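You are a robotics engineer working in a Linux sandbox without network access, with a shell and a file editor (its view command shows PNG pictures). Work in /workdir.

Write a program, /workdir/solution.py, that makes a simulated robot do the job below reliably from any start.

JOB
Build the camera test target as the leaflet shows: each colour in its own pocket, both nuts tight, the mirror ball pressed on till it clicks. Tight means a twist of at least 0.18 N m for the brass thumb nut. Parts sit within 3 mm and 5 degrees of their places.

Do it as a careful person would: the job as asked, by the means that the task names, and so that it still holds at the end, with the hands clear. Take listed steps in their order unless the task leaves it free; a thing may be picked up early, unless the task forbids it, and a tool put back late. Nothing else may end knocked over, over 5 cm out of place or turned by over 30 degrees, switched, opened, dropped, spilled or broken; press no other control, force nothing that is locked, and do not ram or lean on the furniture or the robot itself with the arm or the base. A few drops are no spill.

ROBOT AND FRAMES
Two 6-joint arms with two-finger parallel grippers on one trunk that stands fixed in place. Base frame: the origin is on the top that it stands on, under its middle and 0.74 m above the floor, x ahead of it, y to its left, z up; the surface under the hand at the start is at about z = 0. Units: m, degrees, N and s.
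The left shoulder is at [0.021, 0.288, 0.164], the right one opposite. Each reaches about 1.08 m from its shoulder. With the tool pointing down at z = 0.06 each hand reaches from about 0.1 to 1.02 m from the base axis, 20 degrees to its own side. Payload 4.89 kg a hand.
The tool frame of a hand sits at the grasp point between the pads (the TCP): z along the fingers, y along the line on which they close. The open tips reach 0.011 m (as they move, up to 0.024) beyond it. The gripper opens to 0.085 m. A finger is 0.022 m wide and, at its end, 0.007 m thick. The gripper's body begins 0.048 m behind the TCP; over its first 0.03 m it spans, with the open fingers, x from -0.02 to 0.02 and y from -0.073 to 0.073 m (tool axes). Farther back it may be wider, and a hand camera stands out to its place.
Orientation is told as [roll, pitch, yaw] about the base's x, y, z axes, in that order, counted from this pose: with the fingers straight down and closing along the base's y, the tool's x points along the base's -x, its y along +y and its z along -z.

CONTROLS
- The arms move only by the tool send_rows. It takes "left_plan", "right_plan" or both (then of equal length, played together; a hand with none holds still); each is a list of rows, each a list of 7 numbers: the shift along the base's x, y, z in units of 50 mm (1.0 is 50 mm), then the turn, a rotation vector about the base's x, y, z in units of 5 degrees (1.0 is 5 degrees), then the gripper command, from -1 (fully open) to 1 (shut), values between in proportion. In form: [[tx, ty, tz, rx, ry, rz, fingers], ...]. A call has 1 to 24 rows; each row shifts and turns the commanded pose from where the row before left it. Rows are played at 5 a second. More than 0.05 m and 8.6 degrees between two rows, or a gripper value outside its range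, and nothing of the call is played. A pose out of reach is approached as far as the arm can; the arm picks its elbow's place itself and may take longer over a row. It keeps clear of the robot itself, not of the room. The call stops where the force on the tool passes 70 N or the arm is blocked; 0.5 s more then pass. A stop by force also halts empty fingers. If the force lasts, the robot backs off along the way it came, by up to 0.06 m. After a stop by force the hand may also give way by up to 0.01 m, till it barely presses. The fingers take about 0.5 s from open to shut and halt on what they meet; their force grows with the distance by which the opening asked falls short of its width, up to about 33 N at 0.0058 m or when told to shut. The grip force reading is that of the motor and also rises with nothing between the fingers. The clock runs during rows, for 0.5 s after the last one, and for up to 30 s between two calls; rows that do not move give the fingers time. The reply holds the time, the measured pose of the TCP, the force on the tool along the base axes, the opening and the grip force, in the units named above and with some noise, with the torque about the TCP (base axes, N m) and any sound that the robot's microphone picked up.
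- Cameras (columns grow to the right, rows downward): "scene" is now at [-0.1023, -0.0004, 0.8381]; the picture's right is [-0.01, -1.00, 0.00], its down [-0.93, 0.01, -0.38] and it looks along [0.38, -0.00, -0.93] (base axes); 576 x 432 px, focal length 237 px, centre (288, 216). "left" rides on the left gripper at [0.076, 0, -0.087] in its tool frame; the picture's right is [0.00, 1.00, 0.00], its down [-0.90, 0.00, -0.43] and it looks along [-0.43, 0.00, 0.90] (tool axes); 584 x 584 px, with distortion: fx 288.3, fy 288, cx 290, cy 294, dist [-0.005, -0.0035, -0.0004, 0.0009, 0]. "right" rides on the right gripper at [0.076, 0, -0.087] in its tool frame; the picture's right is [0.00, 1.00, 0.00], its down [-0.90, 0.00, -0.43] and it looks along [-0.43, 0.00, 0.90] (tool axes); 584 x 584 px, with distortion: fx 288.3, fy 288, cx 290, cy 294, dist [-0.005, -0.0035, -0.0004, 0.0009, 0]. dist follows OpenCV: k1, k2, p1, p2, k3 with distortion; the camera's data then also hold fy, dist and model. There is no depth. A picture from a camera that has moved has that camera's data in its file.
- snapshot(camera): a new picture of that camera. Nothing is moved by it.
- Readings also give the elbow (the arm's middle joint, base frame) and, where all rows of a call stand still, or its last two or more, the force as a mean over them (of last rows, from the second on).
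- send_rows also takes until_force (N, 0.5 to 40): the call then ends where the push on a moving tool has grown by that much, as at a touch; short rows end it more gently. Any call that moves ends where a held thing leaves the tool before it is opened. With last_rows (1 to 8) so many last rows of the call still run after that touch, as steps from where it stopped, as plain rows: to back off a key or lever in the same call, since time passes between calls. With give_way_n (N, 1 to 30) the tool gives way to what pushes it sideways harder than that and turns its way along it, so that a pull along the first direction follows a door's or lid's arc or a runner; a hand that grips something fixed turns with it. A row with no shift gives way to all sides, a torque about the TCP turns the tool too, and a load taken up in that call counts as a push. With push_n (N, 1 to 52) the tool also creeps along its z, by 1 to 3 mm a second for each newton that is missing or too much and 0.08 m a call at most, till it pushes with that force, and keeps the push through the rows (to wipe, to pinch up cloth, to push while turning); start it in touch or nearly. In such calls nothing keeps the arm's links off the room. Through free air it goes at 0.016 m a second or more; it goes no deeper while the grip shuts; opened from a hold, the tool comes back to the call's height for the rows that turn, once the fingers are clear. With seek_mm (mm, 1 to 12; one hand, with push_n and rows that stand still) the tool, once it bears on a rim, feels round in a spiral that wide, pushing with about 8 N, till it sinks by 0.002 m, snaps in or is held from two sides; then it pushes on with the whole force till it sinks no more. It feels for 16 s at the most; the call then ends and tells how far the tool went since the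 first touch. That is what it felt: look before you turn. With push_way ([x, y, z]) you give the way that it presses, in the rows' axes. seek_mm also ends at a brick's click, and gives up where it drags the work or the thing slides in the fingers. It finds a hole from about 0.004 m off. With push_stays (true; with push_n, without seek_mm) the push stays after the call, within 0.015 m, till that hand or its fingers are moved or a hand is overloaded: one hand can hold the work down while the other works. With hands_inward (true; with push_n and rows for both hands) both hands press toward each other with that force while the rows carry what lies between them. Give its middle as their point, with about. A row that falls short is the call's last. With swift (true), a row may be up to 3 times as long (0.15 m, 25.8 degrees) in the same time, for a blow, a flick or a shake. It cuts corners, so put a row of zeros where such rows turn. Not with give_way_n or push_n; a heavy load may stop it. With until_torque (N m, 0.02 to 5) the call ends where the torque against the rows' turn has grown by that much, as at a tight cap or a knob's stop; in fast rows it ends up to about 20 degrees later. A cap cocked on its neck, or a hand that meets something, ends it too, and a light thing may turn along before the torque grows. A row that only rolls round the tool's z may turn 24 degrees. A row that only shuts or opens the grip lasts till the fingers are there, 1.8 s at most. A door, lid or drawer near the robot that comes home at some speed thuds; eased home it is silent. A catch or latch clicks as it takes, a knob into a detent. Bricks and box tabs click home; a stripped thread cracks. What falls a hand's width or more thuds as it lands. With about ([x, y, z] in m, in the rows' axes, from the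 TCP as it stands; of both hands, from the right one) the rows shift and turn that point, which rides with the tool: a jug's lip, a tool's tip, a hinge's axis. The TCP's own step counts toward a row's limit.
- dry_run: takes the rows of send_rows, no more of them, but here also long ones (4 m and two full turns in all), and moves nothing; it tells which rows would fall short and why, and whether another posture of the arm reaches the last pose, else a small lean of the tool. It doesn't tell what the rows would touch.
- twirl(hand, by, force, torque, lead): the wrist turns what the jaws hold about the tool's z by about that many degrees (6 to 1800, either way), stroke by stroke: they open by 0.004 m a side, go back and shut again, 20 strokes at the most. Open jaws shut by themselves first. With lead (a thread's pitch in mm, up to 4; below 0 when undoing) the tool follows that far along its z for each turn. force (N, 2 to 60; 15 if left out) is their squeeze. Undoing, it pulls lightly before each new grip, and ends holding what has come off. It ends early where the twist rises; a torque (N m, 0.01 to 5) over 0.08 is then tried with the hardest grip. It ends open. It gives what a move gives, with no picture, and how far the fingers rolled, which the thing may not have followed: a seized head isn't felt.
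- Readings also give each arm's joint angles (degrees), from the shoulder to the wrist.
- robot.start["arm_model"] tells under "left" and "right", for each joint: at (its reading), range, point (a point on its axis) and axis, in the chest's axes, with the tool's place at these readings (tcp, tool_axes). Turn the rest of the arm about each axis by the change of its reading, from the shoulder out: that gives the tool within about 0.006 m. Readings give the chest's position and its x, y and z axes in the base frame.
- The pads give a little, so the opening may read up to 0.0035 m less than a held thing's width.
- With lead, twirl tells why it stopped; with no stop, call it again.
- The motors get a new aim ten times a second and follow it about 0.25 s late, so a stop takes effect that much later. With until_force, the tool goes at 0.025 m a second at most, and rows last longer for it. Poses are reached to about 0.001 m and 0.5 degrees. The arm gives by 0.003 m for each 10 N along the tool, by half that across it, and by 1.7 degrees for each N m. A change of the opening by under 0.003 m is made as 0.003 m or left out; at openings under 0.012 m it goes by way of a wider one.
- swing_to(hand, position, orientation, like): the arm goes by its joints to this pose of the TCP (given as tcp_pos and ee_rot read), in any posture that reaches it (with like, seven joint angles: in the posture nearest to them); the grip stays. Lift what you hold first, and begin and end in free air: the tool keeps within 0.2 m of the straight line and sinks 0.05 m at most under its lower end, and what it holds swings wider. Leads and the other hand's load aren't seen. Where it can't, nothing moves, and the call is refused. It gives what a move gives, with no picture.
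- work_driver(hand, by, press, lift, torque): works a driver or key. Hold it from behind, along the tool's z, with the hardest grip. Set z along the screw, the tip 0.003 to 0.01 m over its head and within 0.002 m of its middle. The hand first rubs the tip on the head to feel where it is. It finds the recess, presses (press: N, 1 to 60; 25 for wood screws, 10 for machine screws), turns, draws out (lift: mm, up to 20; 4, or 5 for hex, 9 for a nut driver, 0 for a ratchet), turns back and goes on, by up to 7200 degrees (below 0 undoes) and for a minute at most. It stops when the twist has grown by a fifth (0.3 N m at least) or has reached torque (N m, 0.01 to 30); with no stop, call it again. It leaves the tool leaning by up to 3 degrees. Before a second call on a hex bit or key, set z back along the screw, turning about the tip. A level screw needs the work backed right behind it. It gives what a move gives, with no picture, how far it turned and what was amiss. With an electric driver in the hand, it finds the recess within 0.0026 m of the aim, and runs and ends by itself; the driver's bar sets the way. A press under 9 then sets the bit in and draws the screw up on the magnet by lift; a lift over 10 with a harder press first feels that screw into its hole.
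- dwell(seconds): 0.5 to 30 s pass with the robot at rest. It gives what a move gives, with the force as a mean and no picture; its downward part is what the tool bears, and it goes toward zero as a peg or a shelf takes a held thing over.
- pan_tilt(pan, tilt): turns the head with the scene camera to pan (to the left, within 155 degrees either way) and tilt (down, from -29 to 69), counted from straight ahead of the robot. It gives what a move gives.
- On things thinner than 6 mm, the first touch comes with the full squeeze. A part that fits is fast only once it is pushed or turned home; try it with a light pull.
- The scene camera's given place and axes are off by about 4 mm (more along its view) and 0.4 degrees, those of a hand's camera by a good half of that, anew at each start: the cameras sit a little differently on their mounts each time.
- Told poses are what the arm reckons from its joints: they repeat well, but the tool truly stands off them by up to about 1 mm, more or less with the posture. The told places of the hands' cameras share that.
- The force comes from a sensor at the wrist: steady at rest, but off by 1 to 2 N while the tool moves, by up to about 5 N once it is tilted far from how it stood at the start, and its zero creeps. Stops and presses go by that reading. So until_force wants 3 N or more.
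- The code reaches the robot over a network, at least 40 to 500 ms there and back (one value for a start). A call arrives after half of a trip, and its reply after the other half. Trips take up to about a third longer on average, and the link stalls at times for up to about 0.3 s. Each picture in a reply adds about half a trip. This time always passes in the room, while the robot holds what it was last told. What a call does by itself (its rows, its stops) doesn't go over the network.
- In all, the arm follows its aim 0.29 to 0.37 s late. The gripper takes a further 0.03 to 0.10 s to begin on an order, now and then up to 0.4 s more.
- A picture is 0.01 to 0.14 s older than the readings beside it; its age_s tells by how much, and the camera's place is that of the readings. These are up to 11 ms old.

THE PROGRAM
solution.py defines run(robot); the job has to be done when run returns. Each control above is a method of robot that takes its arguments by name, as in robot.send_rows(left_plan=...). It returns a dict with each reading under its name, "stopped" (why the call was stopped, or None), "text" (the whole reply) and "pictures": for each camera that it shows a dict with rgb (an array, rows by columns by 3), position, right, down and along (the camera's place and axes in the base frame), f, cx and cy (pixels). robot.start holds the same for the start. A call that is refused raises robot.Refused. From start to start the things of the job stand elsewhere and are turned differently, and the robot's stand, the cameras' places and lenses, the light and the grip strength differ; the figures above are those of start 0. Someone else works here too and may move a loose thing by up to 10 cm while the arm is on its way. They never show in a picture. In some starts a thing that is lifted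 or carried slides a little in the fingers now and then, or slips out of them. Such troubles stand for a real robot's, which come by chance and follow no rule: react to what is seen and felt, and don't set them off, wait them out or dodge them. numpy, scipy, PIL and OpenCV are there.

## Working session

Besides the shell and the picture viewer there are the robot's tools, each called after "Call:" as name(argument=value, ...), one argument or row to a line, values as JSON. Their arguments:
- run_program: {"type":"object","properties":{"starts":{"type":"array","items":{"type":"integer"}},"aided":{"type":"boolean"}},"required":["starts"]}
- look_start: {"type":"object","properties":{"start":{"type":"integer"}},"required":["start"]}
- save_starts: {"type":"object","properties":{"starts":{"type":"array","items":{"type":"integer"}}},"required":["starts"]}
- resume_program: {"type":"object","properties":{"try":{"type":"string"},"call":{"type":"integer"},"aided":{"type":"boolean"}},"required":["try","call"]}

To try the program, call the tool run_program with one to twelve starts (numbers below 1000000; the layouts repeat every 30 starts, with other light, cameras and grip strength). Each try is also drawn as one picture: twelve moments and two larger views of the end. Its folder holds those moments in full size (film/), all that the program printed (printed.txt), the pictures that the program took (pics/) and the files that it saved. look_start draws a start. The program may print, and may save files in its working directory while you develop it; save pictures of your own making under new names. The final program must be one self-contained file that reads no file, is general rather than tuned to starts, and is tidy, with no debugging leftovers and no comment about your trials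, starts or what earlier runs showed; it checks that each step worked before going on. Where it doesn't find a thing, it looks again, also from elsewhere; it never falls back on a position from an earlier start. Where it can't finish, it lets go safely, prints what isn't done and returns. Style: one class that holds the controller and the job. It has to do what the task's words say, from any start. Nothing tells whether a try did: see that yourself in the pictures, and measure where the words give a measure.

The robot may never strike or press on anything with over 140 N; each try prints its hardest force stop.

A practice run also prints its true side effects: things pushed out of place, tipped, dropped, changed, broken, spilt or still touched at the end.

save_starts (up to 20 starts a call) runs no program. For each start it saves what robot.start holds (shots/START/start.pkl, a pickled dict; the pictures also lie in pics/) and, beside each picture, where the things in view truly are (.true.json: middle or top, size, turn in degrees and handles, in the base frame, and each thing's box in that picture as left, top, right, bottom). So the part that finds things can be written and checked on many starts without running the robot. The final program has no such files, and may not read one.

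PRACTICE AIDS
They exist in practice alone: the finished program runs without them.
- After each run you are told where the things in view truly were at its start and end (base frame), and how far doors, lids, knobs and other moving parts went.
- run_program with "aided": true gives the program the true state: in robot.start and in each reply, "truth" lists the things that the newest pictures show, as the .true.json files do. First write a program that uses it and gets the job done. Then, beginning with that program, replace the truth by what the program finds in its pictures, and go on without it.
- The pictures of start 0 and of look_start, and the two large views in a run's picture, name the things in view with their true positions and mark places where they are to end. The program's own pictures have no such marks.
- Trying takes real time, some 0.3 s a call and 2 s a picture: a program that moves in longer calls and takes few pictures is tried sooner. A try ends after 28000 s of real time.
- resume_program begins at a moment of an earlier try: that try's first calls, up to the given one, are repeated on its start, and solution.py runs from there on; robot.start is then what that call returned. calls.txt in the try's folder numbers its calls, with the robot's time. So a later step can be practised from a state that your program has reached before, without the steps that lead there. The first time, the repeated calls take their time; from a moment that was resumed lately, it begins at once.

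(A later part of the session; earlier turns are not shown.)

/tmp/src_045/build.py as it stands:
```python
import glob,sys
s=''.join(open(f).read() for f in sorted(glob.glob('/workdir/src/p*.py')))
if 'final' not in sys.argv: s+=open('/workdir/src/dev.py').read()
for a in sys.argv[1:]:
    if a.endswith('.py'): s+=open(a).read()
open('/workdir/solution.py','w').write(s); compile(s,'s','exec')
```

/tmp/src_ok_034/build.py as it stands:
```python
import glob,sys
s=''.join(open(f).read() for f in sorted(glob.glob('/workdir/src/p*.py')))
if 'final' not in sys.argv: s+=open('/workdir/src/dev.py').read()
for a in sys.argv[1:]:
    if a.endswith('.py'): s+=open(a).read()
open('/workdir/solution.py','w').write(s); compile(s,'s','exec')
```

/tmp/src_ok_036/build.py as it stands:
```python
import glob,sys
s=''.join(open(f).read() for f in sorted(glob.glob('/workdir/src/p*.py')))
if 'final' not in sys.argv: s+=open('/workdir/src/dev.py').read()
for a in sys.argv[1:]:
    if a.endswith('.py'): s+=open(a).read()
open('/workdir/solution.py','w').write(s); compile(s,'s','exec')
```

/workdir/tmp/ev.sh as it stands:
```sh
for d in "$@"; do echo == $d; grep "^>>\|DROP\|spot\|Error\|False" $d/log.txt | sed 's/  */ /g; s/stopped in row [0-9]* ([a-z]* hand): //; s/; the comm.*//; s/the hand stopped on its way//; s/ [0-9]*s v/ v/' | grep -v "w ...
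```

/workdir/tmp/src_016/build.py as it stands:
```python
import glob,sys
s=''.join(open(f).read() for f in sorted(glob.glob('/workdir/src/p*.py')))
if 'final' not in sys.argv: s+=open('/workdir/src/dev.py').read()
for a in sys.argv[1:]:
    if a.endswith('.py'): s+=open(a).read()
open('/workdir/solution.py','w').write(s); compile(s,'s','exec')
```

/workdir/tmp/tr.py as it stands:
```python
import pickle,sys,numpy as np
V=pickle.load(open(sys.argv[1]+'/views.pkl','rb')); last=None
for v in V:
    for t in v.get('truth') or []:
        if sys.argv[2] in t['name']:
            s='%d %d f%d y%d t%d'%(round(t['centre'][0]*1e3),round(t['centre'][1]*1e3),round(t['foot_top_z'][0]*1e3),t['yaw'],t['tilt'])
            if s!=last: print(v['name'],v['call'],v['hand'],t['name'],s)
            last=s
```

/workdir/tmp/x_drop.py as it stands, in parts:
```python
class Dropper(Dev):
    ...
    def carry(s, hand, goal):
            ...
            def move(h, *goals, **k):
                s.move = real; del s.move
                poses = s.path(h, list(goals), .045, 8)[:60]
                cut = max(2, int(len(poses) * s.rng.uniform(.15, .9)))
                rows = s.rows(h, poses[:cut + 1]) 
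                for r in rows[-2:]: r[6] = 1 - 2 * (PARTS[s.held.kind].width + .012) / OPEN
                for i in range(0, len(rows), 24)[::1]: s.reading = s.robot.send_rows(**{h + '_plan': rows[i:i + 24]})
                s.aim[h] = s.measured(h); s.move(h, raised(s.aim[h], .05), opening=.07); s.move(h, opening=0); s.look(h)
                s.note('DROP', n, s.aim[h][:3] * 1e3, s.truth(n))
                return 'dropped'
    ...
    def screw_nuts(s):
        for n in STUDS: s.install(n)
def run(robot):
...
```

Call:
run_program(
  starts=[107,108,109,110,111,112,113,114,115,116],
  aided=true,
)

```text
start 107: the program ran to its end; ended at 819 s after 636 calls; force stops 0; side effects: none; picture: runs/045_start107/film.png
truly, at the start (base frame, m): target base middle [0.289, -0.026, 0.02], turned 3.0 degrees; red block middle [0.278, -0.309, 0.013], turned -94.0 degrees; green block middle [0.353, -0.39, 0.013], turned -94.0 degrees; blue block middle [0.283, -0.233, 0.013], turned -94.0 degrees; white block middle [0.353, -0.299, 0.013], turned 79.0 degrees; grey block middle [0.273, -0.385, 0.013], turned -94.0 degrees; yellow block middle [0.363, -0.239, 0.013], turned -94.0 degrees; window mask middle [0.351, 0.267, 0.025], turned -93.0 degrees; brass thumb nut middle [0.252, 0.346, 0.012], turned -93.0 degrees; brass thumb nut middle [0.249, 0.276, 0.012], turned -93.0 degrees; mirror ball middle [0.242, 0.202, 0.035], turned -93.0 degrees; target leaflet middle [0.601, -0.007, 0.133], turned -90.0 degrees; yellow t-shirt middle [0.568, -0.42, 0.036], its own corners (two of the hem, then the upper outer ends) [[0.489, -0.425, 0.005], [0.561, -0.417, 0.005], [0.617, -0.519, 0.005], [0.513, -0.344, 0.005]], the middle of its top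 edge [0.652, -0.443, 0.009], 20% lying open; blue washing tub middle [0.565, -0.43, 0.043], turned -90.0 degrees; mask tray middle [0.313, 0.268, 0.008], turned -93.0 degrees; folded blue t-shirt middle [0.585, 0.436, 0.031], turned -89.0 degrees
truly, at the end (base frame, m): target base middle [0.29, -0.023, 0.02], turned 2.0 degrees; red block middle [0.234, -0.021, 0.019], turned -88.0 degrees; green block middle [0.289, -0.02, 0.019], turned -88.0 degrees; blue block middle [0.345, -0.017, 0.019], turned -88.0 degrees; white block middle [0.236, -0.078, 0.019], turned 92.0 degrees; grey block middle [0.292, -0.075, 0.019], turned -88.0 degrees; yellow block middle [0.347, -0.073, 0.019], turned -88.0 degrees; window mask middle [0.29, -0.048, 0.038], turned 2.0 degrees; brass thumb nut middle [0.394, -0.043, 0.04], turned 175.0 degrees; mirror ball middle [0.287, 0.043, 0.059], turned -122.0 degrees; yellow t-shirt middle [0.568, -0.42, 0.036], its own corners (two of the hem, then the upper outer ends) [[0.489, -0.425, 0.005], [0.561, -0.417, 0.005], [0.617, -0.519, 0.005], [0.513, -0.344, 0.005]], the middle of its top edge [0.652, -0.443, 0.009], 20% lying open; blue washing tub middle [0.565, -0.43, 0.043], turned -90.0 degrees; folded blue t-shirt middle [0.585, 0.436, 0.031], turned -89.0 degrees; block tray middle [0.318, -0.312, 0.006], turned -94.0 degrees
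The camera test target is built.

start 108: the program ran to its end; ended at 793 s after 618 calls; force stops 0; side effects: none; picture: runs/045_start108/film.png
truly, at the start (base frame, m): target base middle [0.262, 0.023, 0.02], turned 94.0 degrees; red block middle [0.256, -0.281, 0.013], turned 3.0 degrees; green block middle [0.355, -0.332, 0.013], turned -82.0 degrees; white block middle [0.345, -0.257, 0.013], turned -82.0 degrees; grey block middle [0.276, -0.343, 0.013], turned -82.0 degrees; yellow block middle [0.335, -0.182, 0.013], turned -82.0 degrees; window mask middle [0.31, 0.316, 0.025], turned -93.0 degrees; brass thumb nut middle [0.212, 0.396, 0.012], turned -93.0 degrees; brass thumb nut middle [0.208, 0.326, 0.012], turned -93.0 degrees; mirror ball middle [0.2, 0.251, 0.035], turned -93.0 degrees; target leaflet middle [0.553, 0.021, 0.133], turned -91.0 degrees; yellow t-shirt middle [0.568, -0.37, 0.036], its own corners (two of the hem, then the upper outer ends) [[0.489, -0.375, 0.005], [0.561, -0.367, 0.005], [0.617, -0.469, 0.005], [0.513, -0.294, 0.005]], the middle of its top edge [0.652, -0.393, 0.009], 20% lying open; blue washing tub middle [0.565, -0.38, 0.043], turned -90.0 degrees; folded blue t-shirt middle [0.585, 0.486, 0.031], turned -89.0 degrees; folded red t-shirt middle [0.595, 0.49, 0.01], turned -91.0 degrees; mask tray middle [0.272, 0.318, 0.008], turned -93.0 degrees
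truly, at the end (base frame, m): target base middle [0.259, 0.025, 0.02], turned 95.0 degrees; red block middle [0.26, -0.031, 0.019], turned 5.0 degrees; green block middle [0.255, 0.025, 0.019], turned -85.0 degrees; blue block middle [0.25, 0.08, 0.019], turned -85.0 degrees; white block middle [0.316, -0.026, 0.019], turned -85.0 degrees; grey block middle [0.311, 0.029, 0.019], turned -85.0 degrees; yellow block middle [0.306, 0.085, 0.019], turned -85.0 degrees; window mask middle [0.283, 0.027, 0.038], turned -85.0 degrees; brass thumb nut middle [0.291, -0.077, 0.04], turned 127.0 degrees; brass thumb nut middle [0.274, 0.131, 0.04], turned -173.0 degrees; mirror ball middle [0.193, 0.02, 0.059], turned 177.0 degrees; folded blue t-shirt middle [0.585, 0.486, 0.031], turned -89.0 degrees; folded red t-shirt middle [0.595, 0.49, 0.01], turned -91.0 degrees; mask tray middle [0.272, 0.318, 0.008], turned -93.0 degrees; yellow t-shirt middle [0.568, -0.37, 0.036], its own corners (two of the hem, then the upper outer ends) [[0.489, -0.375, 0.005], [0.561, -0.367, 0.005], [0.617, -0.469, 0.005], [0.513, -0.294, 0.005]], the middle of its top edge [0.652, -0.393, 0.009], 20% lying open
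The camera test target is built.

start 109: the program ran to its end; ended at 945 s after 650 calls; force stops 0; side effects: none; picture: runs/045_start109/film.png
truly, at the start (base frame, m): target base middle [0.246, 0.026, 0.02], turned -86.0 degrees; red block middle [0.222, -0.262, 0.013], turned -89.0 degrees; green block middle [0.303, -0.336, 0.013], turned -89.0 degrees; blue block middle [0.221, -0.186, 0.013], turned -89.0 degrees; white block middle [0.293, -0.282, 0.013], turned -23.0 degrees; grey block middle [0.223, -0.338, 0.013], turned -89.0 degrees; yellow block middle [0.301, -0.185, 0.013], turned -89.0 degrees; window mask middle [0.298, 0.315, 0.025], turned -90.0 degrees; brass thumb nut middle [0.196, 0.39, 0.012], turned -90.0 degrees; brass thumb nut middle [0.196, 0.32, 0.012], turned -90.0 degrees; mirror ball middle [0.192, 0.245, 0.035], turned -90.0 degrees; target leaflet middle [0.543, 0.012, 0.133], turned -85.0 degrees; yellow t-shirt middle [0.518, -0.371, 0.036], its own corners (two of the hem, then the upper outer ends) [[0.439, -0.375, 0.005], [0.511, -0.367, 0.005], [0.567, -0.469, 0.005], [0.463, -0.294, 0.005]], the middle of its top edge [0.602, -0.394, 0.009], 20% lying open; blue washing tub middle [0.515, -0.38, 0.043], turned -90.0 degrees; folded blue t-shirt middle [0.535, 0.485, 0.031], turned -89.0 degrees; folded red t-shirt middle [0.545, 0.489, 0.01], turned -91.0 degrees
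truly, at the end (base frame, m): target base middle [0.247, 0.029, 0.02], turned -86.0 degrees; red block middle [0.247, 0.085, 0.019], turned -86.0 degrees; green block middle [0.251, 0.029, 0.019], turned -176.0 degrees; blue block middle [0.254, -0.027, 0.019], turned -86.0 degrees; white block middle [0.191, 0.081, 0.019], turned 4.0 degrees; grey block middle [0.195, 0.026, 0.019], turned -86.0 degrees; yellow block middle [0.199, -0.03, 0.019], turned -87.0 degrees; window mask middle [0.222, 0.028, 0.038], turned -86.0 degrees; brass thumb nut middle [0.23, -0.077, 0.04], turned -164.0 degrees; brass thumb nut middle [0.216, 0.131, 0.04], turned 116.0 degrees; mirror ball middle [0.313, 0.033, 0.059], turned 180.0 degrees; folded blue t-shirt middle [0.535, 0.485, 0.031], turned -89.0 degrees; folded red t-shirt middle [0.545, 0.489, 0.01], turned -91.0 degrees; yellow t-shirt middle [0.518, -0.371, 0.036], its own corners (two of the hem, then the upper outer ends) [[0.439, -0.375, 0.005], [0.511, -0.367, 0.005], [0.567, -0.469, 0.005], [0.463, -0.294, 0.005]], the middle of its top edge [0.602, -0.394, 0.009], 20% lying open; blue washing tub middle [0.515, -0.38, 0.043], turned -90.0 degrees; mask tray middle [0.26, 0.315, 0.008], turned -90.0 degrees
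The camera test target is built.

start 110: the program ran to its end; ended at 1018 s after 665 calls; force stops 0; side effects: none; picture: runs/045_start110/film.png
truly, at the start (base frame, m): target base middle [0.236, 0.038, 0.02], turned -87.0 degrees; red block middle [0.203, -0.263, 0.013], turned -77.0 degrees; green block middle [0.298, -0.319, 0.013], turned -77.0 degrees; blue block middle [0.186, -0.189, 0.013], turned -77.0 degrees; white block middle [0.258, -0.241, 0.013], turned 84.0 degrees; grey block middle [0.22, -0.337, 0.013], turned -77.0 degrees; yellow block middle [0.265, -0.171, 0.013], turned -77.0 degrees; window mask middle [0.29, 0.316, 0.025], turned -89.0 degrees; brass thumb nut middle [0.188, 0.39, 0.012], turned -89.0 degrees; brass thumb nut middle [0.188, 0.32, 0.012], turned -89.0 degrees; mirror ball middle [0.185, 0.245, 0.035], turned -89.0 degrees; target leaflet middle [0.512, 0.068, 0.133], turned -95.0 degrees; yellow t-shirt middle [0.518, -0.371, 0.036], its own corners (two of the hem, then the upper outer ends) [[0.439, -0.375, 0.005], [0.511, -0.367, 0.005], [0.567, -0.469, 0.005], [0.463, -0.294, 0.005]], the middle of its top edge [0.602, -0.394, 0.009], 20% lying open; blue washing tub middle [0.515, -0.38, 0.043], turned -90.0 degrees; folded blue t-shirt middle [0.535, 0.485, 0.031], turned -89.0 degrees; folded red t-shirt middle [0.545, 0.489, 0.01], turned -91.0 degrees
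truly, at the end (base frame, m): target base middle [0.235, 0.038, 0.02], turned -87.0 degrees; red block middle [0.235, 0.094, 0.019], turned -86.0 degrees; green block middle [0.239, 0.038, 0.019], turned -86.0 degrees; blue block middle [0.242, -0.017, 0.019], turned -87.0 degrees; white block middle [0.179, 0.091, 0.019], turned 93.0 degrees; grey block middle [0.183, 0.035, 0.019], turned -87.0 degrees; yellow block middle [0.186, -0.021, 0.019], turned -87.0 degrees; window mask middle [0.21, 0.037, 0.038], turned -87.0 degrees; brass thumb nut middle [0.217, -0.067, 0.04], turned -172.0 degrees; brass thumb nut middle [0.204, 0.141, 0.04], turned -165.0 degrees; mirror ball middle [0.3, 0.042, 0.059], turned -179.0 degrees; folded blue t-shirt middle [0.535, 0.485, 0.031], turned -89.0 degrees; folded red t-shirt middle [0.545, 0.489, 0.01], turned -91.0 degrees; yellow t-shirt middle [0.518, -0.371, 0.036], its own corners (two of the hem, then the upper outer ends) [[0.439, -0.375, 0.005], [0.511, -0.367, 0.005], [0.567, -0.469, 0.005], [0.463, -0.294, 0.005]], the middle of its top edge [0.602, -0.394, 0.009], 20% lying open; blue washing tub middle [0.515, -0.38, 0.043], turned -90.0 degrees; mask tray middle [0.252, 0.316, 0.008], turned -89.0 degrees
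The camera test target is built.

start 111: the program ran to its end; ended at 996 s after 718 calls; force stops 0; side effects: none; picture: runs/045_start111/film.png
truly, at the start (base frame, m): target base middle [0.251, -0.014, 0.02], turned -84.0 degrees; red block middle [0.26, -0.283, 0.013], turned -69.0 degrees; green block middle [0.311, -0.376, 0.013], turned -96.0 degrees; blue block middle [0.248, -0.217, 0.013], turned -96.0 degrees; white block middle [0.319, -0.301, 0.013], turned -96.0 degrees; grey block middle [0.232, -0.368, 0.013], turned -96.0 degrees; yellow block middle [0.327, -0.225, 0.013], turned -96.0 degrees; window mask middle [0.314, 0.268, 0.025], turned -89.0 degrees; brass thumb nut middle [0.21, 0.341, 0.012], turned -89.0 degrees; brass thumb nut middle [0.211, 0.271, 0.012], turned -89.0 degrees; mirror ball middle [0.209, 0.196, 0.035], turned -89.0 degrees; yellow t-shirt middle [0.568, -0.42, 0.036], its own corners (two of the hem, then the upper outer ends) [[0.489, -0.425, 0.005], [0.561, -0.417, 0.005], [0.617, -0.519, 0.005], [0.513, -0.344, 0.005]], the middle of its top edge [0.652, -0.443, 0.009], 20% lying open; target leaflet middle [0.565, 0.023, 0.133], turned -89.0 degrees; blue washing tub middle [0.565, -0.43, 0.043], turned -90.0 degrees; block tray middle [0.28, -0.297, 0.006], turned -96.0 degrees; folded blue t-shirt middle [0.585, 0.436, 0.031], turned -89.0 degrees
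truly, at the end (base frame, m): target base middle [0.248, -0.013, 0.02], turned -85.0 degrees; red block middle [0.247, 0.044, 0.019], turned -85.0 degrees; green block middle [0.253, -0.012, 0.019], turned -85.0 degrees; blue block middle [0.257, -0.069, 0.019], turned -85.0 degrees; white block middle [0.191, 0.038, 0.019], turned -85.0 degrees; grey block middle [0.197, -0.018, 0.019], turned -85.0 degrees; yellow block middle [0.202, -0.074, 0.019], turned -85.0 degrees; window mask middle [0.223, -0.014, 0.038], turned -85.0 degrees; brass thumb nut middle [0.233, -0.119, 0.04], turned -176.0 degrees; brass thumb nut middle [0.215, 0.088, 0.04], turned 130.0 degrees; mirror ball middle [0.314, -0.007, 0.059], turned -134.0 degrees; yellow t-shirt middle [0.568, -0.42, 0.036], its own corners (two of the hem, then the upper outer ends) [[0.489, -0.425, 0.005], [0.561, -0.417, 0.005], [0.617, -0.519, 0.005], [0.513, -0.344, 0.005]], the middle of its top edge [0.652, -0.443, 0.009], 20% lying open; blue washing tub middle [0.565, -0.43, 0.043], turned -90.0 degrees; folded blue t-shirt middle [0.585, 0.436, 0.031], turned -89.0 degrees
The camera test target is built.

start 112: the program ran to its end; ended at 936 s after 684 calls; force stops 0; side effects: none; picture: runs/045_start112/film.png
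truly, at the start (base frame, m): target base middle [0.276, -0.015, 0.02], turned 8.0 degrees; red block middle [0.273, -0.299, 0.013], turned -84.0 degrees; green block middle [0.36, -0.367, 0.013], turned -84.0 degrees; blue block middle [0.266, -0.223, 0.013], turned -84.0 degrees; white block middle [0.353, -0.291, 0.013], turned -84.0 degrees; grey block middle [0.281, -0.374, 0.013], turned -84.0 degrees; yellow block middle [0.346, -0.215, 0.013], turned -84.0 degrees; window mask middle [0.317, 0.261, 0.025], turned -101.0 degrees; brass thumb nut middle [0.231, 0.354, 0.012], turned -101.0 degrees; brass thumb nut middle [0.218, 0.285, 0.012], turned -101.0 degrees; mirror ball middle [0.2, 0.212, 0.035], turned -101.0 degrees; target leaflet middle [0.584, -0.027, 0.133], turned -96.0 degrees; yellow t-shirt middle [0.568, -0.421, 0.036], its own corners (two of the hem, then the upper outer ends) [[0.489, -0.425, 0.005], [0.561, -0.417, 0.005], [0.617, -0.519, 0.005], [0.513, -0.344, 0.005]], the middle of its top edge [0.652, -0.444, 0.009], 20% lying open; blue washing tub middle [0.565, -0.43, 0.043], turned -90.0 degrees; block tray middle [0.313, -0.295, 0.006], turned -84.0 degrees; folded blue t-shirt middle [0.585, 0.435, 0.031], turned -89.0 degrees
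truly, at the end (base frame, m): target base middle [0.275, -0.013, 0.02], turned 7.0 degrees; red block middle [0.219, -0.016, 0.019], turned -83.0 degrees; green block middle [0.275, -0.009, 0.019], turned -83.0 degrees; blue block middle [0.331, -0.002, 0.019], turned -173.0 degrees; white block middle [0.226, -0.071, 0.019], turned -83.0 degrees; grey block middle [0.281, -0.065, 0.019], turned -83.0 degrees; yellow block middle [0.337, -0.058, 0.019], turned -83.0 degrees; window mask middle [0.278, -0.038, 0.038], turned -173.0 degrees; brass thumb nut middle [0.175, -0.049, 0.04], turned 135.0 degrees; brass thumb nut middle [0.382, -0.024, 0.04], turned -166.0 degrees; mirror ball middle [0.267, 0.053, 0.059], turned -176.0 degrees; yellow t-shirt middle [0.568, -0.421, 0.036], its own corners (two of the hem, then the upper outer ends) [[0.489, -0.425, 0.005], [0.561, -0.417, 0.005], [0.617, -0.519, 0.005], [0.513, -0.344, 0.005]], the middle of its top edge [0.652, -0.444, 0.009], 20% lying open; blue washing tub middle [0.565, -0.43, 0.043], turned -90.0 degrees; folded blue t-shirt middle [0.585, 0.435, 0.031], turned -89.0 degrees
The camera test target is built.

start 113: the program ran to its end; ended at 930 s after 672 calls; force stops 0; side effects: none; picture: runs/045_start113/film.png
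truly, at the start (base frame, m): target base middle [0.314, 0.075, 0.02], turned 9.0 degrees; red block middle [0.256, -0.215, 0.013], turned 32.0 degrees; green block middle [0.36, -0.286, 0.013], turned -85.0 degrees; blue block middle [0.268, -0.141, 0.013], turned -85.0 degrees; white block middle [0.353, -0.21, 0.013], turned -85.0 degrees; grey block middle [0.28, -0.292, 0.013], turned -85.0 degrees; yellow block middle [0.347, -0.134, 0.013], turned -85.0 degrees; window mask middle [0.334, 0.316, 0.024], turned 89.0 degrees; brass thumb nut middle [0.22, 0.439, 0.012], turned -90.0 degrees; brass thumb nut middle [0.22, 0.369, 0.012], turned -90.0 degrees; mirror ball middle [0.217, 0.294, 0.035], turned -90.0 degrees; target leaflet middle [0.6, 0.07, 0.133], turned -91.0 degrees; folded blue t-shirt middle [0.585, 0.535, 0.031], turned -89.0 degrees; yellow t-shirt middle [0.568, -0.321, 0.036], its own corners (two of the hem, then the upper outer ends) [[0.489, -0.325, 0.005], [0.561, -0.317, 0.005], [0.617, -0.419, 0.005], [0.513, -0.244, 0.005]], the middle of its top edge [0.652, -0.344, 0.009], 20% lying open; folded red t-shirt middle [0.595, 0.539, 0.01], turned -91.0 degrees; blue washing tub middle [0.565, -0.33, 0.043], turned -90.0 degrees
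truly, at the end (base frame, m): target base middle [0.313, 0.076, 0.02], turned 9.0 degrees; red block middle [0.256, 0.072, 0.019], turned 8.0 degrees; green block middle [0.312, 0.08, 0.019], turned -82.0 degrees; blue block middle [0.368, 0.088, 0.019], turned -81.0 degrees; white block middle [0.265, 0.016, 0.019], turned -81.0 degrees; grey block middle [0.321, 0.025, 0.019], turned -82.0 degrees; yellow block middle [0.376, 0.033, 0.019], turned -82.0 degrees; window mask middle [0.316, 0.052, 0.038], turned -172.0 degrees; brass thumb nut middle [0.419, 0.068, 0.04], turned -165.0 degrees; brass thumb nut middle [0.214, 0.037, 0.04], turned 108.0 degrees; mirror ball middle [0.303, 0.142, 0.059], turned 165.0 degrees; mask tray middle [0.285, 0.364, 0.008], turned -90.0 degrees; folded blue t-shirt middle [0.585, 0.535, 0.031], turned -89.0 degrees; folded red t-shirt middle [0.595, 0.539, 0.01], turned -91.0 degrees
The camera test target is built.

start 114: the program ran to its end; ended at 812 s after 628 calls; force stops 0; side effects: none; picture: runs/045_start114/film.png
truly, at the start (base frame, m): target base middle [0.286, 0.032, 0.02], turned 109.0 degrees; red block middle [0.218, -0.275, 0.013], turned -125.0 degrees; green block middle [0.311, -0.344, 0.013], turned -93.0 degrees; blue block middle [0.24, -0.188, 0.013], turned -93.0 degrees; white block middle [0.318, -0.247, 0.013], turned 18.0 degrees; grey block middle [0.231, -0.34, 0.013], turned -93.0 degrees; yellow block middle [0.32, -0.192, 0.013], turned -93.0 degrees; window mask middle [0.298, 0.315, 0.025], turned -90.0 degrees; brass thumb nut middle [0.196, 0.39, 0.012], turned -90.0 degrees; brass thumb nut middle [0.196, 0.32, 0.012], turned -90.0 degrees; mirror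 ball middle [0.192, 0.245, 0.035], turned -90.0 degrees; yellow t-shirt middle [0.518, -0.37, 0.036], its own corners (two of the hem, then the upper outer ends) [[0.439, -0.375, 0.005], [0.511, -0.367, 0.005], [0.567, -0.469, 0.005], [0.463, -0.294, 0.005]], the middle of its top edge [0.602, -0.393, 0.009], 20% lying open; blue washing tub middle [0.515, -0.38, 0.043], turned -90.0 degrees; target leaflet middle [0.553, 0.048, 0.133], turned -92.0 degrees; folded blue t-shirt middle [0.535, 0.486, 0.031], turned -89.0 degrees; folded red t-shirt middle [0.545, 0.49, 0.01], turned -91.0 degrees
truly, at the end (base frame, m): target base middle [0.284, 0.033, 0.02], turned 110.0 degrees; red block middle [0.3, -0.021, 0.019], turned -161.0 degrees; green block middle [0.28, 0.032, 0.019], turned -71.0 degrees; blue block middle [0.261, 0.085, 0.019], turned -70.0 degrees; white block middle [0.352, -0.002, 0.019], turned 19.0 degrees; grey block middle [0.333, 0.051, 0.019], turned -70.0 degrees; yellow block middle [0.315, 0.103, 0.019], turned -161.0 degrees; window mask middle [0.307, 0.041, 0.038], turned -71.0 degrees; brass thumb nut middle [0.272, 0.139, 0.04], turned -171.0 degrees; brass thumb nut middle [0.341, -0.057, 0.04], turned 128.0 degrees; mirror ball middle [0.222, 0.011, 0.059], turned -180.0 degrees; folded blue t-shirt middle [0.535, 0.486, 0.031], turned -89.0 degrees; folded red t-shirt middle [0.545, 0.49, 0.01], turned -91.0 degrees; yellow t-shirt middle [0.518, -0.37, 0.036], its own corners (two of the hem, then the upper outer ends) [[0.439, -0.375, 0.005], [0.511, -0.367, 0.005], [0.567, -0.469, 0.005], [0.463, -0.294, 0.005]], the middle of its top edge [0.602, -0.393, 0.009], 20% lying open; blue washing tub middle [0.515, -0.38, 0.043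], turned -90.0 degrees; mask tray middle [0.26, 0.315, 0.008], turned -90.0 degrees
The camera test target is built.

start 115: the program ran to its end; ended at 859 s after 661 calls; force stops 0; side effects: none; picture: runs/045_start115/film.png
truly, at the start (base frame, m): target base middle [0.317, 0.078, 0.02], turned -167.0 degrees; red block middle [0.262, -0.21, 0.013], turned -170.0 degrees; green block middle [0.355, -0.277, 0.013], turned -86.0 degrees; blue block middle [0.266, -0.13, 0.013], turned -86.0 degrees; white block middle [0.35, -0.201, 0.013], turned -86.0 degrees; grey block middle [0.275, -0.282, 0.013], turned -86.0 degrees; yellow block middle [0.345, -0.125, 0.013], turned -86.0 degrees; window mask middle [0.334, 0.363, 0.025], turned -90.0 degrees; brass thumb nut middle [0.232, 0.438, 0.012], turned -90.0 degrees; brass thumb nut middle [0.232, 0.368, 0.012], turned -90.0 degrees; mirror ball middle [0.228, 0.293, 0.035], turned -90.0 degrees; target leaflet middle [0.581, 0.068, 0.133], turned -94.0 degrees; yellow t-shirt middle [0.568, -0.321, 0.036], its own corners (two of the hem, then the upper outer ends) [[0.489, -0.325, 0.005], [0.561, -0.317, 0.005], [0.617, -0.419, 0.005], [0.513, -0.244, 0.005]], the middle of its top edge [0.652, -0.344, 0.009], 20% lying open; blue washing tub middle [0.565, -0.33, 0.043], turned -90.0 degrees; mask tray middle [0.296, 0.363, 0.008], turned -90.0 degrees; block tray middle [0.31, -0.203, 0.006], turned -86.0 degrees
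truly, at the end (base frame, m): target base middle [0.314, 0.079, 0.02], turned -167.0 degrees; red block middle [0.369, 0.087, 0.019], turned -167.0 degrees; green block middle [0.315, 0.074, 0.019], turned -77.0 degrees; blue block middle [0.261, 0.061, 0.019], turned -77.0 degrees; white block middle [0.356, 0.142, 0.019], turned -77.0 degrees; grey block middle [0.302, 0.129, 0.019], turned -77.0 degrees; yellow block middle [0.248, 0.116, 0.019], turned -77.0 degrees; window mask middle [0.309, 0.103, 0.038], turned 13.0 degrees; brass thumb nut middle [0.41, 0.126, 0.04], turned 146.0 degrees; brass thumb nut middle [0.207, 0.078, 0.04], turned -178.0 degrees; mirror ball middle [0.329, 0.014, 0.059], turned 165.0 degrees; mask tray middle [0.296, 0.363, 0.008], turned -90.0 degrees; folded blue t-shirt middle [0.585, 0.535, 0.031], turned -89.0 degrees; folded red t-shirt middle [0.595, 0.539, 0.01], turned -91.0 degrees
The camera test target is built.

start 116: the program ran to its end; ended at 927 s after 634 calls; force stops 0; side effects: none; picture: runs/045_start116/film.png
truly, at the start (base frame, m): target base middle [0.2, 0.038, 0.02], turned -89.0 degrees; red block middle [0.213, -0.265, 0.013], turned -179.0 degrees; green block middle [0.312, -0.343, 0.013], turned -89.0 degrees; blue block middle [0.23, -0.192, 0.013], turned -89.0 degrees; white block middle [0.311, -0.267, 0.013], turned -89.0 degrees; grey block middle [0.232, -0.344, 0.013], turned -89.0 degrees; yellow block middle [0.31, -0.191, 0.013], turned -89.0 degrees; window mask middle [0.298, 0.315, 0.025], turned -90.0 degrees; brass thumb nut middle [0.196, 0.32, 0.012], turned -90.0 degrees; mirror ball middle [0.192, 0.245, 0.035], turned -90.0 degrees; yellow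 t-shirt middle [0.518, -0.371, 0.036], its own corners (two of the hem, then the upper outer ends) [[0.439, -0.375, 0.005], [0.511, -0.367, 0.005], [0.567, -0.469, 0.005], [0.463, -0.294, 0.005]], the middle of its top edge [0.602, -0.394, 0.009], 20% lying open; blue washing tub middle [0.515, -0.38, 0.043], turned -90.0 degrees; target leaflet middle [0.526, 0.013, 0.133], turned -98.0 degrees; block tray middle [0.271, -0.268, 0.006], turned -89.0 degrees; folded blue t-shirt middle [0.535, 0.485, 0.031], turned -89.0 degrees; folded red t-shirt middle [0.545, 0.489, 0.01], turned -91.0 degrees
truly, at the end (base frame, m): target base middle [0.198, 0.039, 0.02], turned -89.0 degrees; red block middle [0.201, 0.096, 0.019], turned -179.0 degrees; green block middle [0.202, 0.039, 0.019], turned -89.0 degrees; blue block middle [0.203, -0.017, 0.019], turned -89.0 degrees; white block middle [0.145, 0.094, 0.019], turned -89.0 degrees; grey block middle [0.146, 0.038, 0.019], turned -89.0 degrees; yellow block middle [0.147, -0.018, 0.019], turned -89.0 degrees; window mask middle [0.173, 0.039, 0.038], turned -89.0 degrees; brass thumb nut middle [0.172, 0.143, 0.04], turned 164.0 degrees; brass thumb nut middle [0.176, -0.065, 0.04], turned 165.0 degrees; mirror ball middle [0.264, 0.041, 0.059], turned 180.0 degrees; folded blue t-shirt middle [0.535, 0.485, 0.031], turned -89.0 degrees; folded red t-shirt middle [0.545, 0.489, 0.01], turned -91.0 degrees; yellow t-shirt middle [0.518, -0.371, 0.036], its own corners (two of the hem, then the upper outer ends) [[0.439, -0.375, 0.005], [0.511, -0.367, 0.005], [0.567, -0.469, 0.005], [0.463, -0.294, 0.005]], the middle of its top edge [0.602, -0.394, 0.009], 20% lying open; blue washing tub middle [0.515, -0.38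, 0.043], turned -90.0 degrees; mask tray middle [0.26, 0.315, 0.008], turned -90.0 degrees
The camera test target is built.
```

```bash
cd /workdir && N=8 bash tmp/ev.sh runs/045_* | grep -v spot | cut -c1-110; for d in runs/045_*; do echo -n "${d#runs/045_start} "; grep -a "nut \['|'" $d/log.txt | tail -2 | sed "s/.*\] \(first\|second\) nut//; s/[',]//g; s/0\././g" | cut -c1-150 | tr '\n' ' '; grep "worked" $d/log.txt | tail -1 | sed 's/.*turns/turns/'; done; python3 tmp/tr.py runs/045_start107 nut | tail -3
```

```text
== runs/045_start107
 [68 v17] pull 1.0 False
 [96 v22] pull 1.3 False
 [124 v27] pull 2.1 False
 [152 v32] pull 1.3 False
 [188 v38] pull 0.9 False
 [216 v43] pull 1.1 False
 [252 v50] pull 2.2 False
 [280 v55] pull 1.7 False
== runs/045_start108
 [68 v17] pull 0.6 False
 [96 v22] pull 0.7 False
 [124 v27] pull 1.3 False
 [152 v32] pull 1.4 False
 [180 v37] pull 1.0 False
 [208 v42] pull 0.3 False
 [244 v49] pull 2.4 False
 [272 v54] pull 0.8 False
== runs/045_start109
 [68 v17] pull 1.4 False
 [97 v22] pull 1.4 False
 [125 v27] pull 0.8 False
 [153 v32] pull 1.5 False
 [181 v37] pull 1.4 False
 [209 v42] pull 1.3 False
 [245 v49] pull 3.3 False
 [274 v54] pull 1.1 False
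== runs/045_start110
 [68 v17] pull 1.1 False
 [96 v22] pull 0.3 False
 [124 v27] pull 0.7 False
 [160 v33] pull 1.1 False
 [188 v38] pull 0.8 False
 [216 v43] pull 1.3 False
 [253 v50] pull 2.6 False
 [281 v55] pull 0.8 False
== runs/045_start111
 [68 v17] pull 0.8 False
 [96 v22] pull 0.5 False
>> green block:  (the held thing left the tool
 [135 v31] pull 0.3 False
 [163 v36] pull 0.8 False
 [191 v41] pull 0.8 False
 [219 v46] pull 1.5 False
== runs/045_start112
>> blue block: it isn't where it was
 [96 v25] pull 1.0 False
 [124 v30] pull 1.1 False
 [152 v35] pull 0.6 False
>> red block:  (the held thing left the tool
 [189 v43] pull 0.8 False
== runs/045_start113
 [68 v17] pull 1.1 False
 [96 v22] pull 1.1 False
 [124 v27] pull 1.0 False
 [152 v32] pull 0.4 False
 [180 v37] pull 0.8 False
 [216 v43] pull 1.2 False
 [252 v50] pull 3.2 False
 [280 v55] pull 0.9 False
== runs/045_start114
 [68 v17] pull 0.9 False
 [96 v22] pull 1.3 False
 [124 v27] pull 1.2 False
 [152 v32] pull 1.6 False
 [180 v37] pull 0.6 False
 [208 v42] pull 0.9 False
 [244 v49] pull 2.9 False
 [273 v54] pull 0.6 False
== runs/045_start115
 [68 v17] pull 1.1 False
 [96 v22] pull 1.3 False
 [124 v27] pull 1.1 False
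 [152 v32] pull 0.9 False
 [180 v37] pull 2.1 False
 [208 v42] pull 1.0 False
 [244 v49] pull 3.2 False
 [272 v54] pull 1.1 False
== runs/045_start116
 [68 v17] pull 1.1 False
 [96 v22] pull 0.8 False
 [124 v27] pull 1.0 False
 [152 v32] pull 0.3 False
 [180 v37] pull 0.9 False
 [208 v42] pull 0.6 False
 [244 v49] pull 2.5 False
 [272 v54] pull 0.8 False
107  [| .17 .07 -.07 .22 .35 .42 .54]  [| .13 .04 -.08 .33 .33 .39 .36 .41 .49] turns 6.36 grip 33.6
108  [| -.06 .55]  [| .27 .35 .45 .25 .11 -.02 .41 .62] turns 6.22 grip 41.9
109  [| -.05 .31 .28 .31 .14 .12 .05 -.05 .16 .35 .28 .2 .1 -.07 -.11 .3 .25 .2 .16 .06 -.06]  [| .29 .2 .12 .06 -.01 .2 .3 .32 .33 .41 .31 .4 .32 .22 .16 .06 -.02 .21 .39 .22 .22 .11 .06] turns 6.48 grip 28.3
110  [| .16 .09 -.01 .32 .35 .38 .32 .19 .15 .05 -.07 .38 .26 .31 .23 .13 .01 .09 .43 .36 .21 .11 .08]  [| .26 .27 .33 .35 .38 .4 .42] turns 6.37 grip 29.1
111  [| -.09 .28 .19 .09 .05 -.01 .19 .36 .28 .2 .13 .01 -.12 .41 .3 .22 .11 .02 -.11 .11 .29]  [| .21 .26 .27 .27 .35 .35 .39 .26 .21 .16 .09 .0 -.08 .27 .25 .13 .15 .07 -.03 .17 .32 .27 .18] turns 6.64 grip 25.8
112  [| .45 .49]  [| -.1 .31 .32 .4 .41] turns 6.35 grip 36.7
113  [| .14 .06 .0 .18 .29 .22 .2 .11 .07 -.08 .4 .29 .14 .14 .05 -.02 .0 .28 .19 .18 .06]  [| .11 .33 .28 .28 .31 .24 .16 .14 .07 .01 .18 .24 .31 .22 .11 .03 .01 .23 .27 .13 .17 .12 .07] turns 6.66 grip 24.0
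114  [| .46 .34 .5]  [| .43 .31 .18 .01 -.09 .32 .56] turns 6.35 grip 41.9
115  [| .24 .24 .14 .08 -.03 .24 .29 .28 .21 .11 .03 -.07 .38 .25 .22 .19 .08 -.05 .21 .34 .27 .23 .12]  [| .25 .28 .26 .27 .37 .34 .39 .4] turns 6.21 grip 28.0
116  [| -.05 .43 .44]  [| .1 -.01 -.05 .28 .27 .35 .33 .38 .38 .43 .32 .25 .17 .06 -.04 .14 .45 .27 .25 .14 .03 -.07 .27] turns 6.51 grip 31.7
v77 631 left brass thumb nut 394 -43 f32 y175 t0
v78 634 left brass thumb nut 187 -51 f32 y144 t0
v78 634 left brass thumb nut 394 -43 f32 y175 t0
```

```bash
cd /workdir && sed -i 's/grep "^>>\\|DROP\\|spot\\|Error\\|False" $d\/log.txt/grep "^>>\\|DROP\\|Error\\|sits.*False" $d\/log.txt/' tmp/ev.sh && cat tmp/ev.sh | cut -c1-120 && sed -i "s/cut = max(2, int(len(poses) \* s.rng.uniform(.15, .9)))/cut = max(2, min(len(poses) - 1, int(len(poses) * s.rng.uniform(.1, 1.25))))/; s/j.todo = .*/j.todo = {**{n: 1 for n in POCKETS}, 'mask': 1, 'first nut': 2, 'second nut': 2, 'ball': 2}/; s/for n in STUDS: s.install(n)/for n in STUDS: s.install(n)\n        assert all(s.on_stud('left', n) for n in STUDS)/" tmp/x_drop.py && N=8 bash tmp/ev.sh runs/045_* | cut -c1-110 | tr '\n' ' ' | sed 's/== runs.045_start/\n/g'; python3 src/build.py tmp/x_drop.py
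```

```text
for d in "$@"; do echo == $d; grep "^>>\|DROP\|Error\|sits.*False" $d/log.txt | sed 's/  */ /g; s/stopped in row [0-9]* 

107 
108 
109 
110 
111 >> green block:  (the held thing left the tool 
112 >> blue block: it isn't where it was >> red block:  (the held thing left the tool 
113 
114 
115 
116 
```

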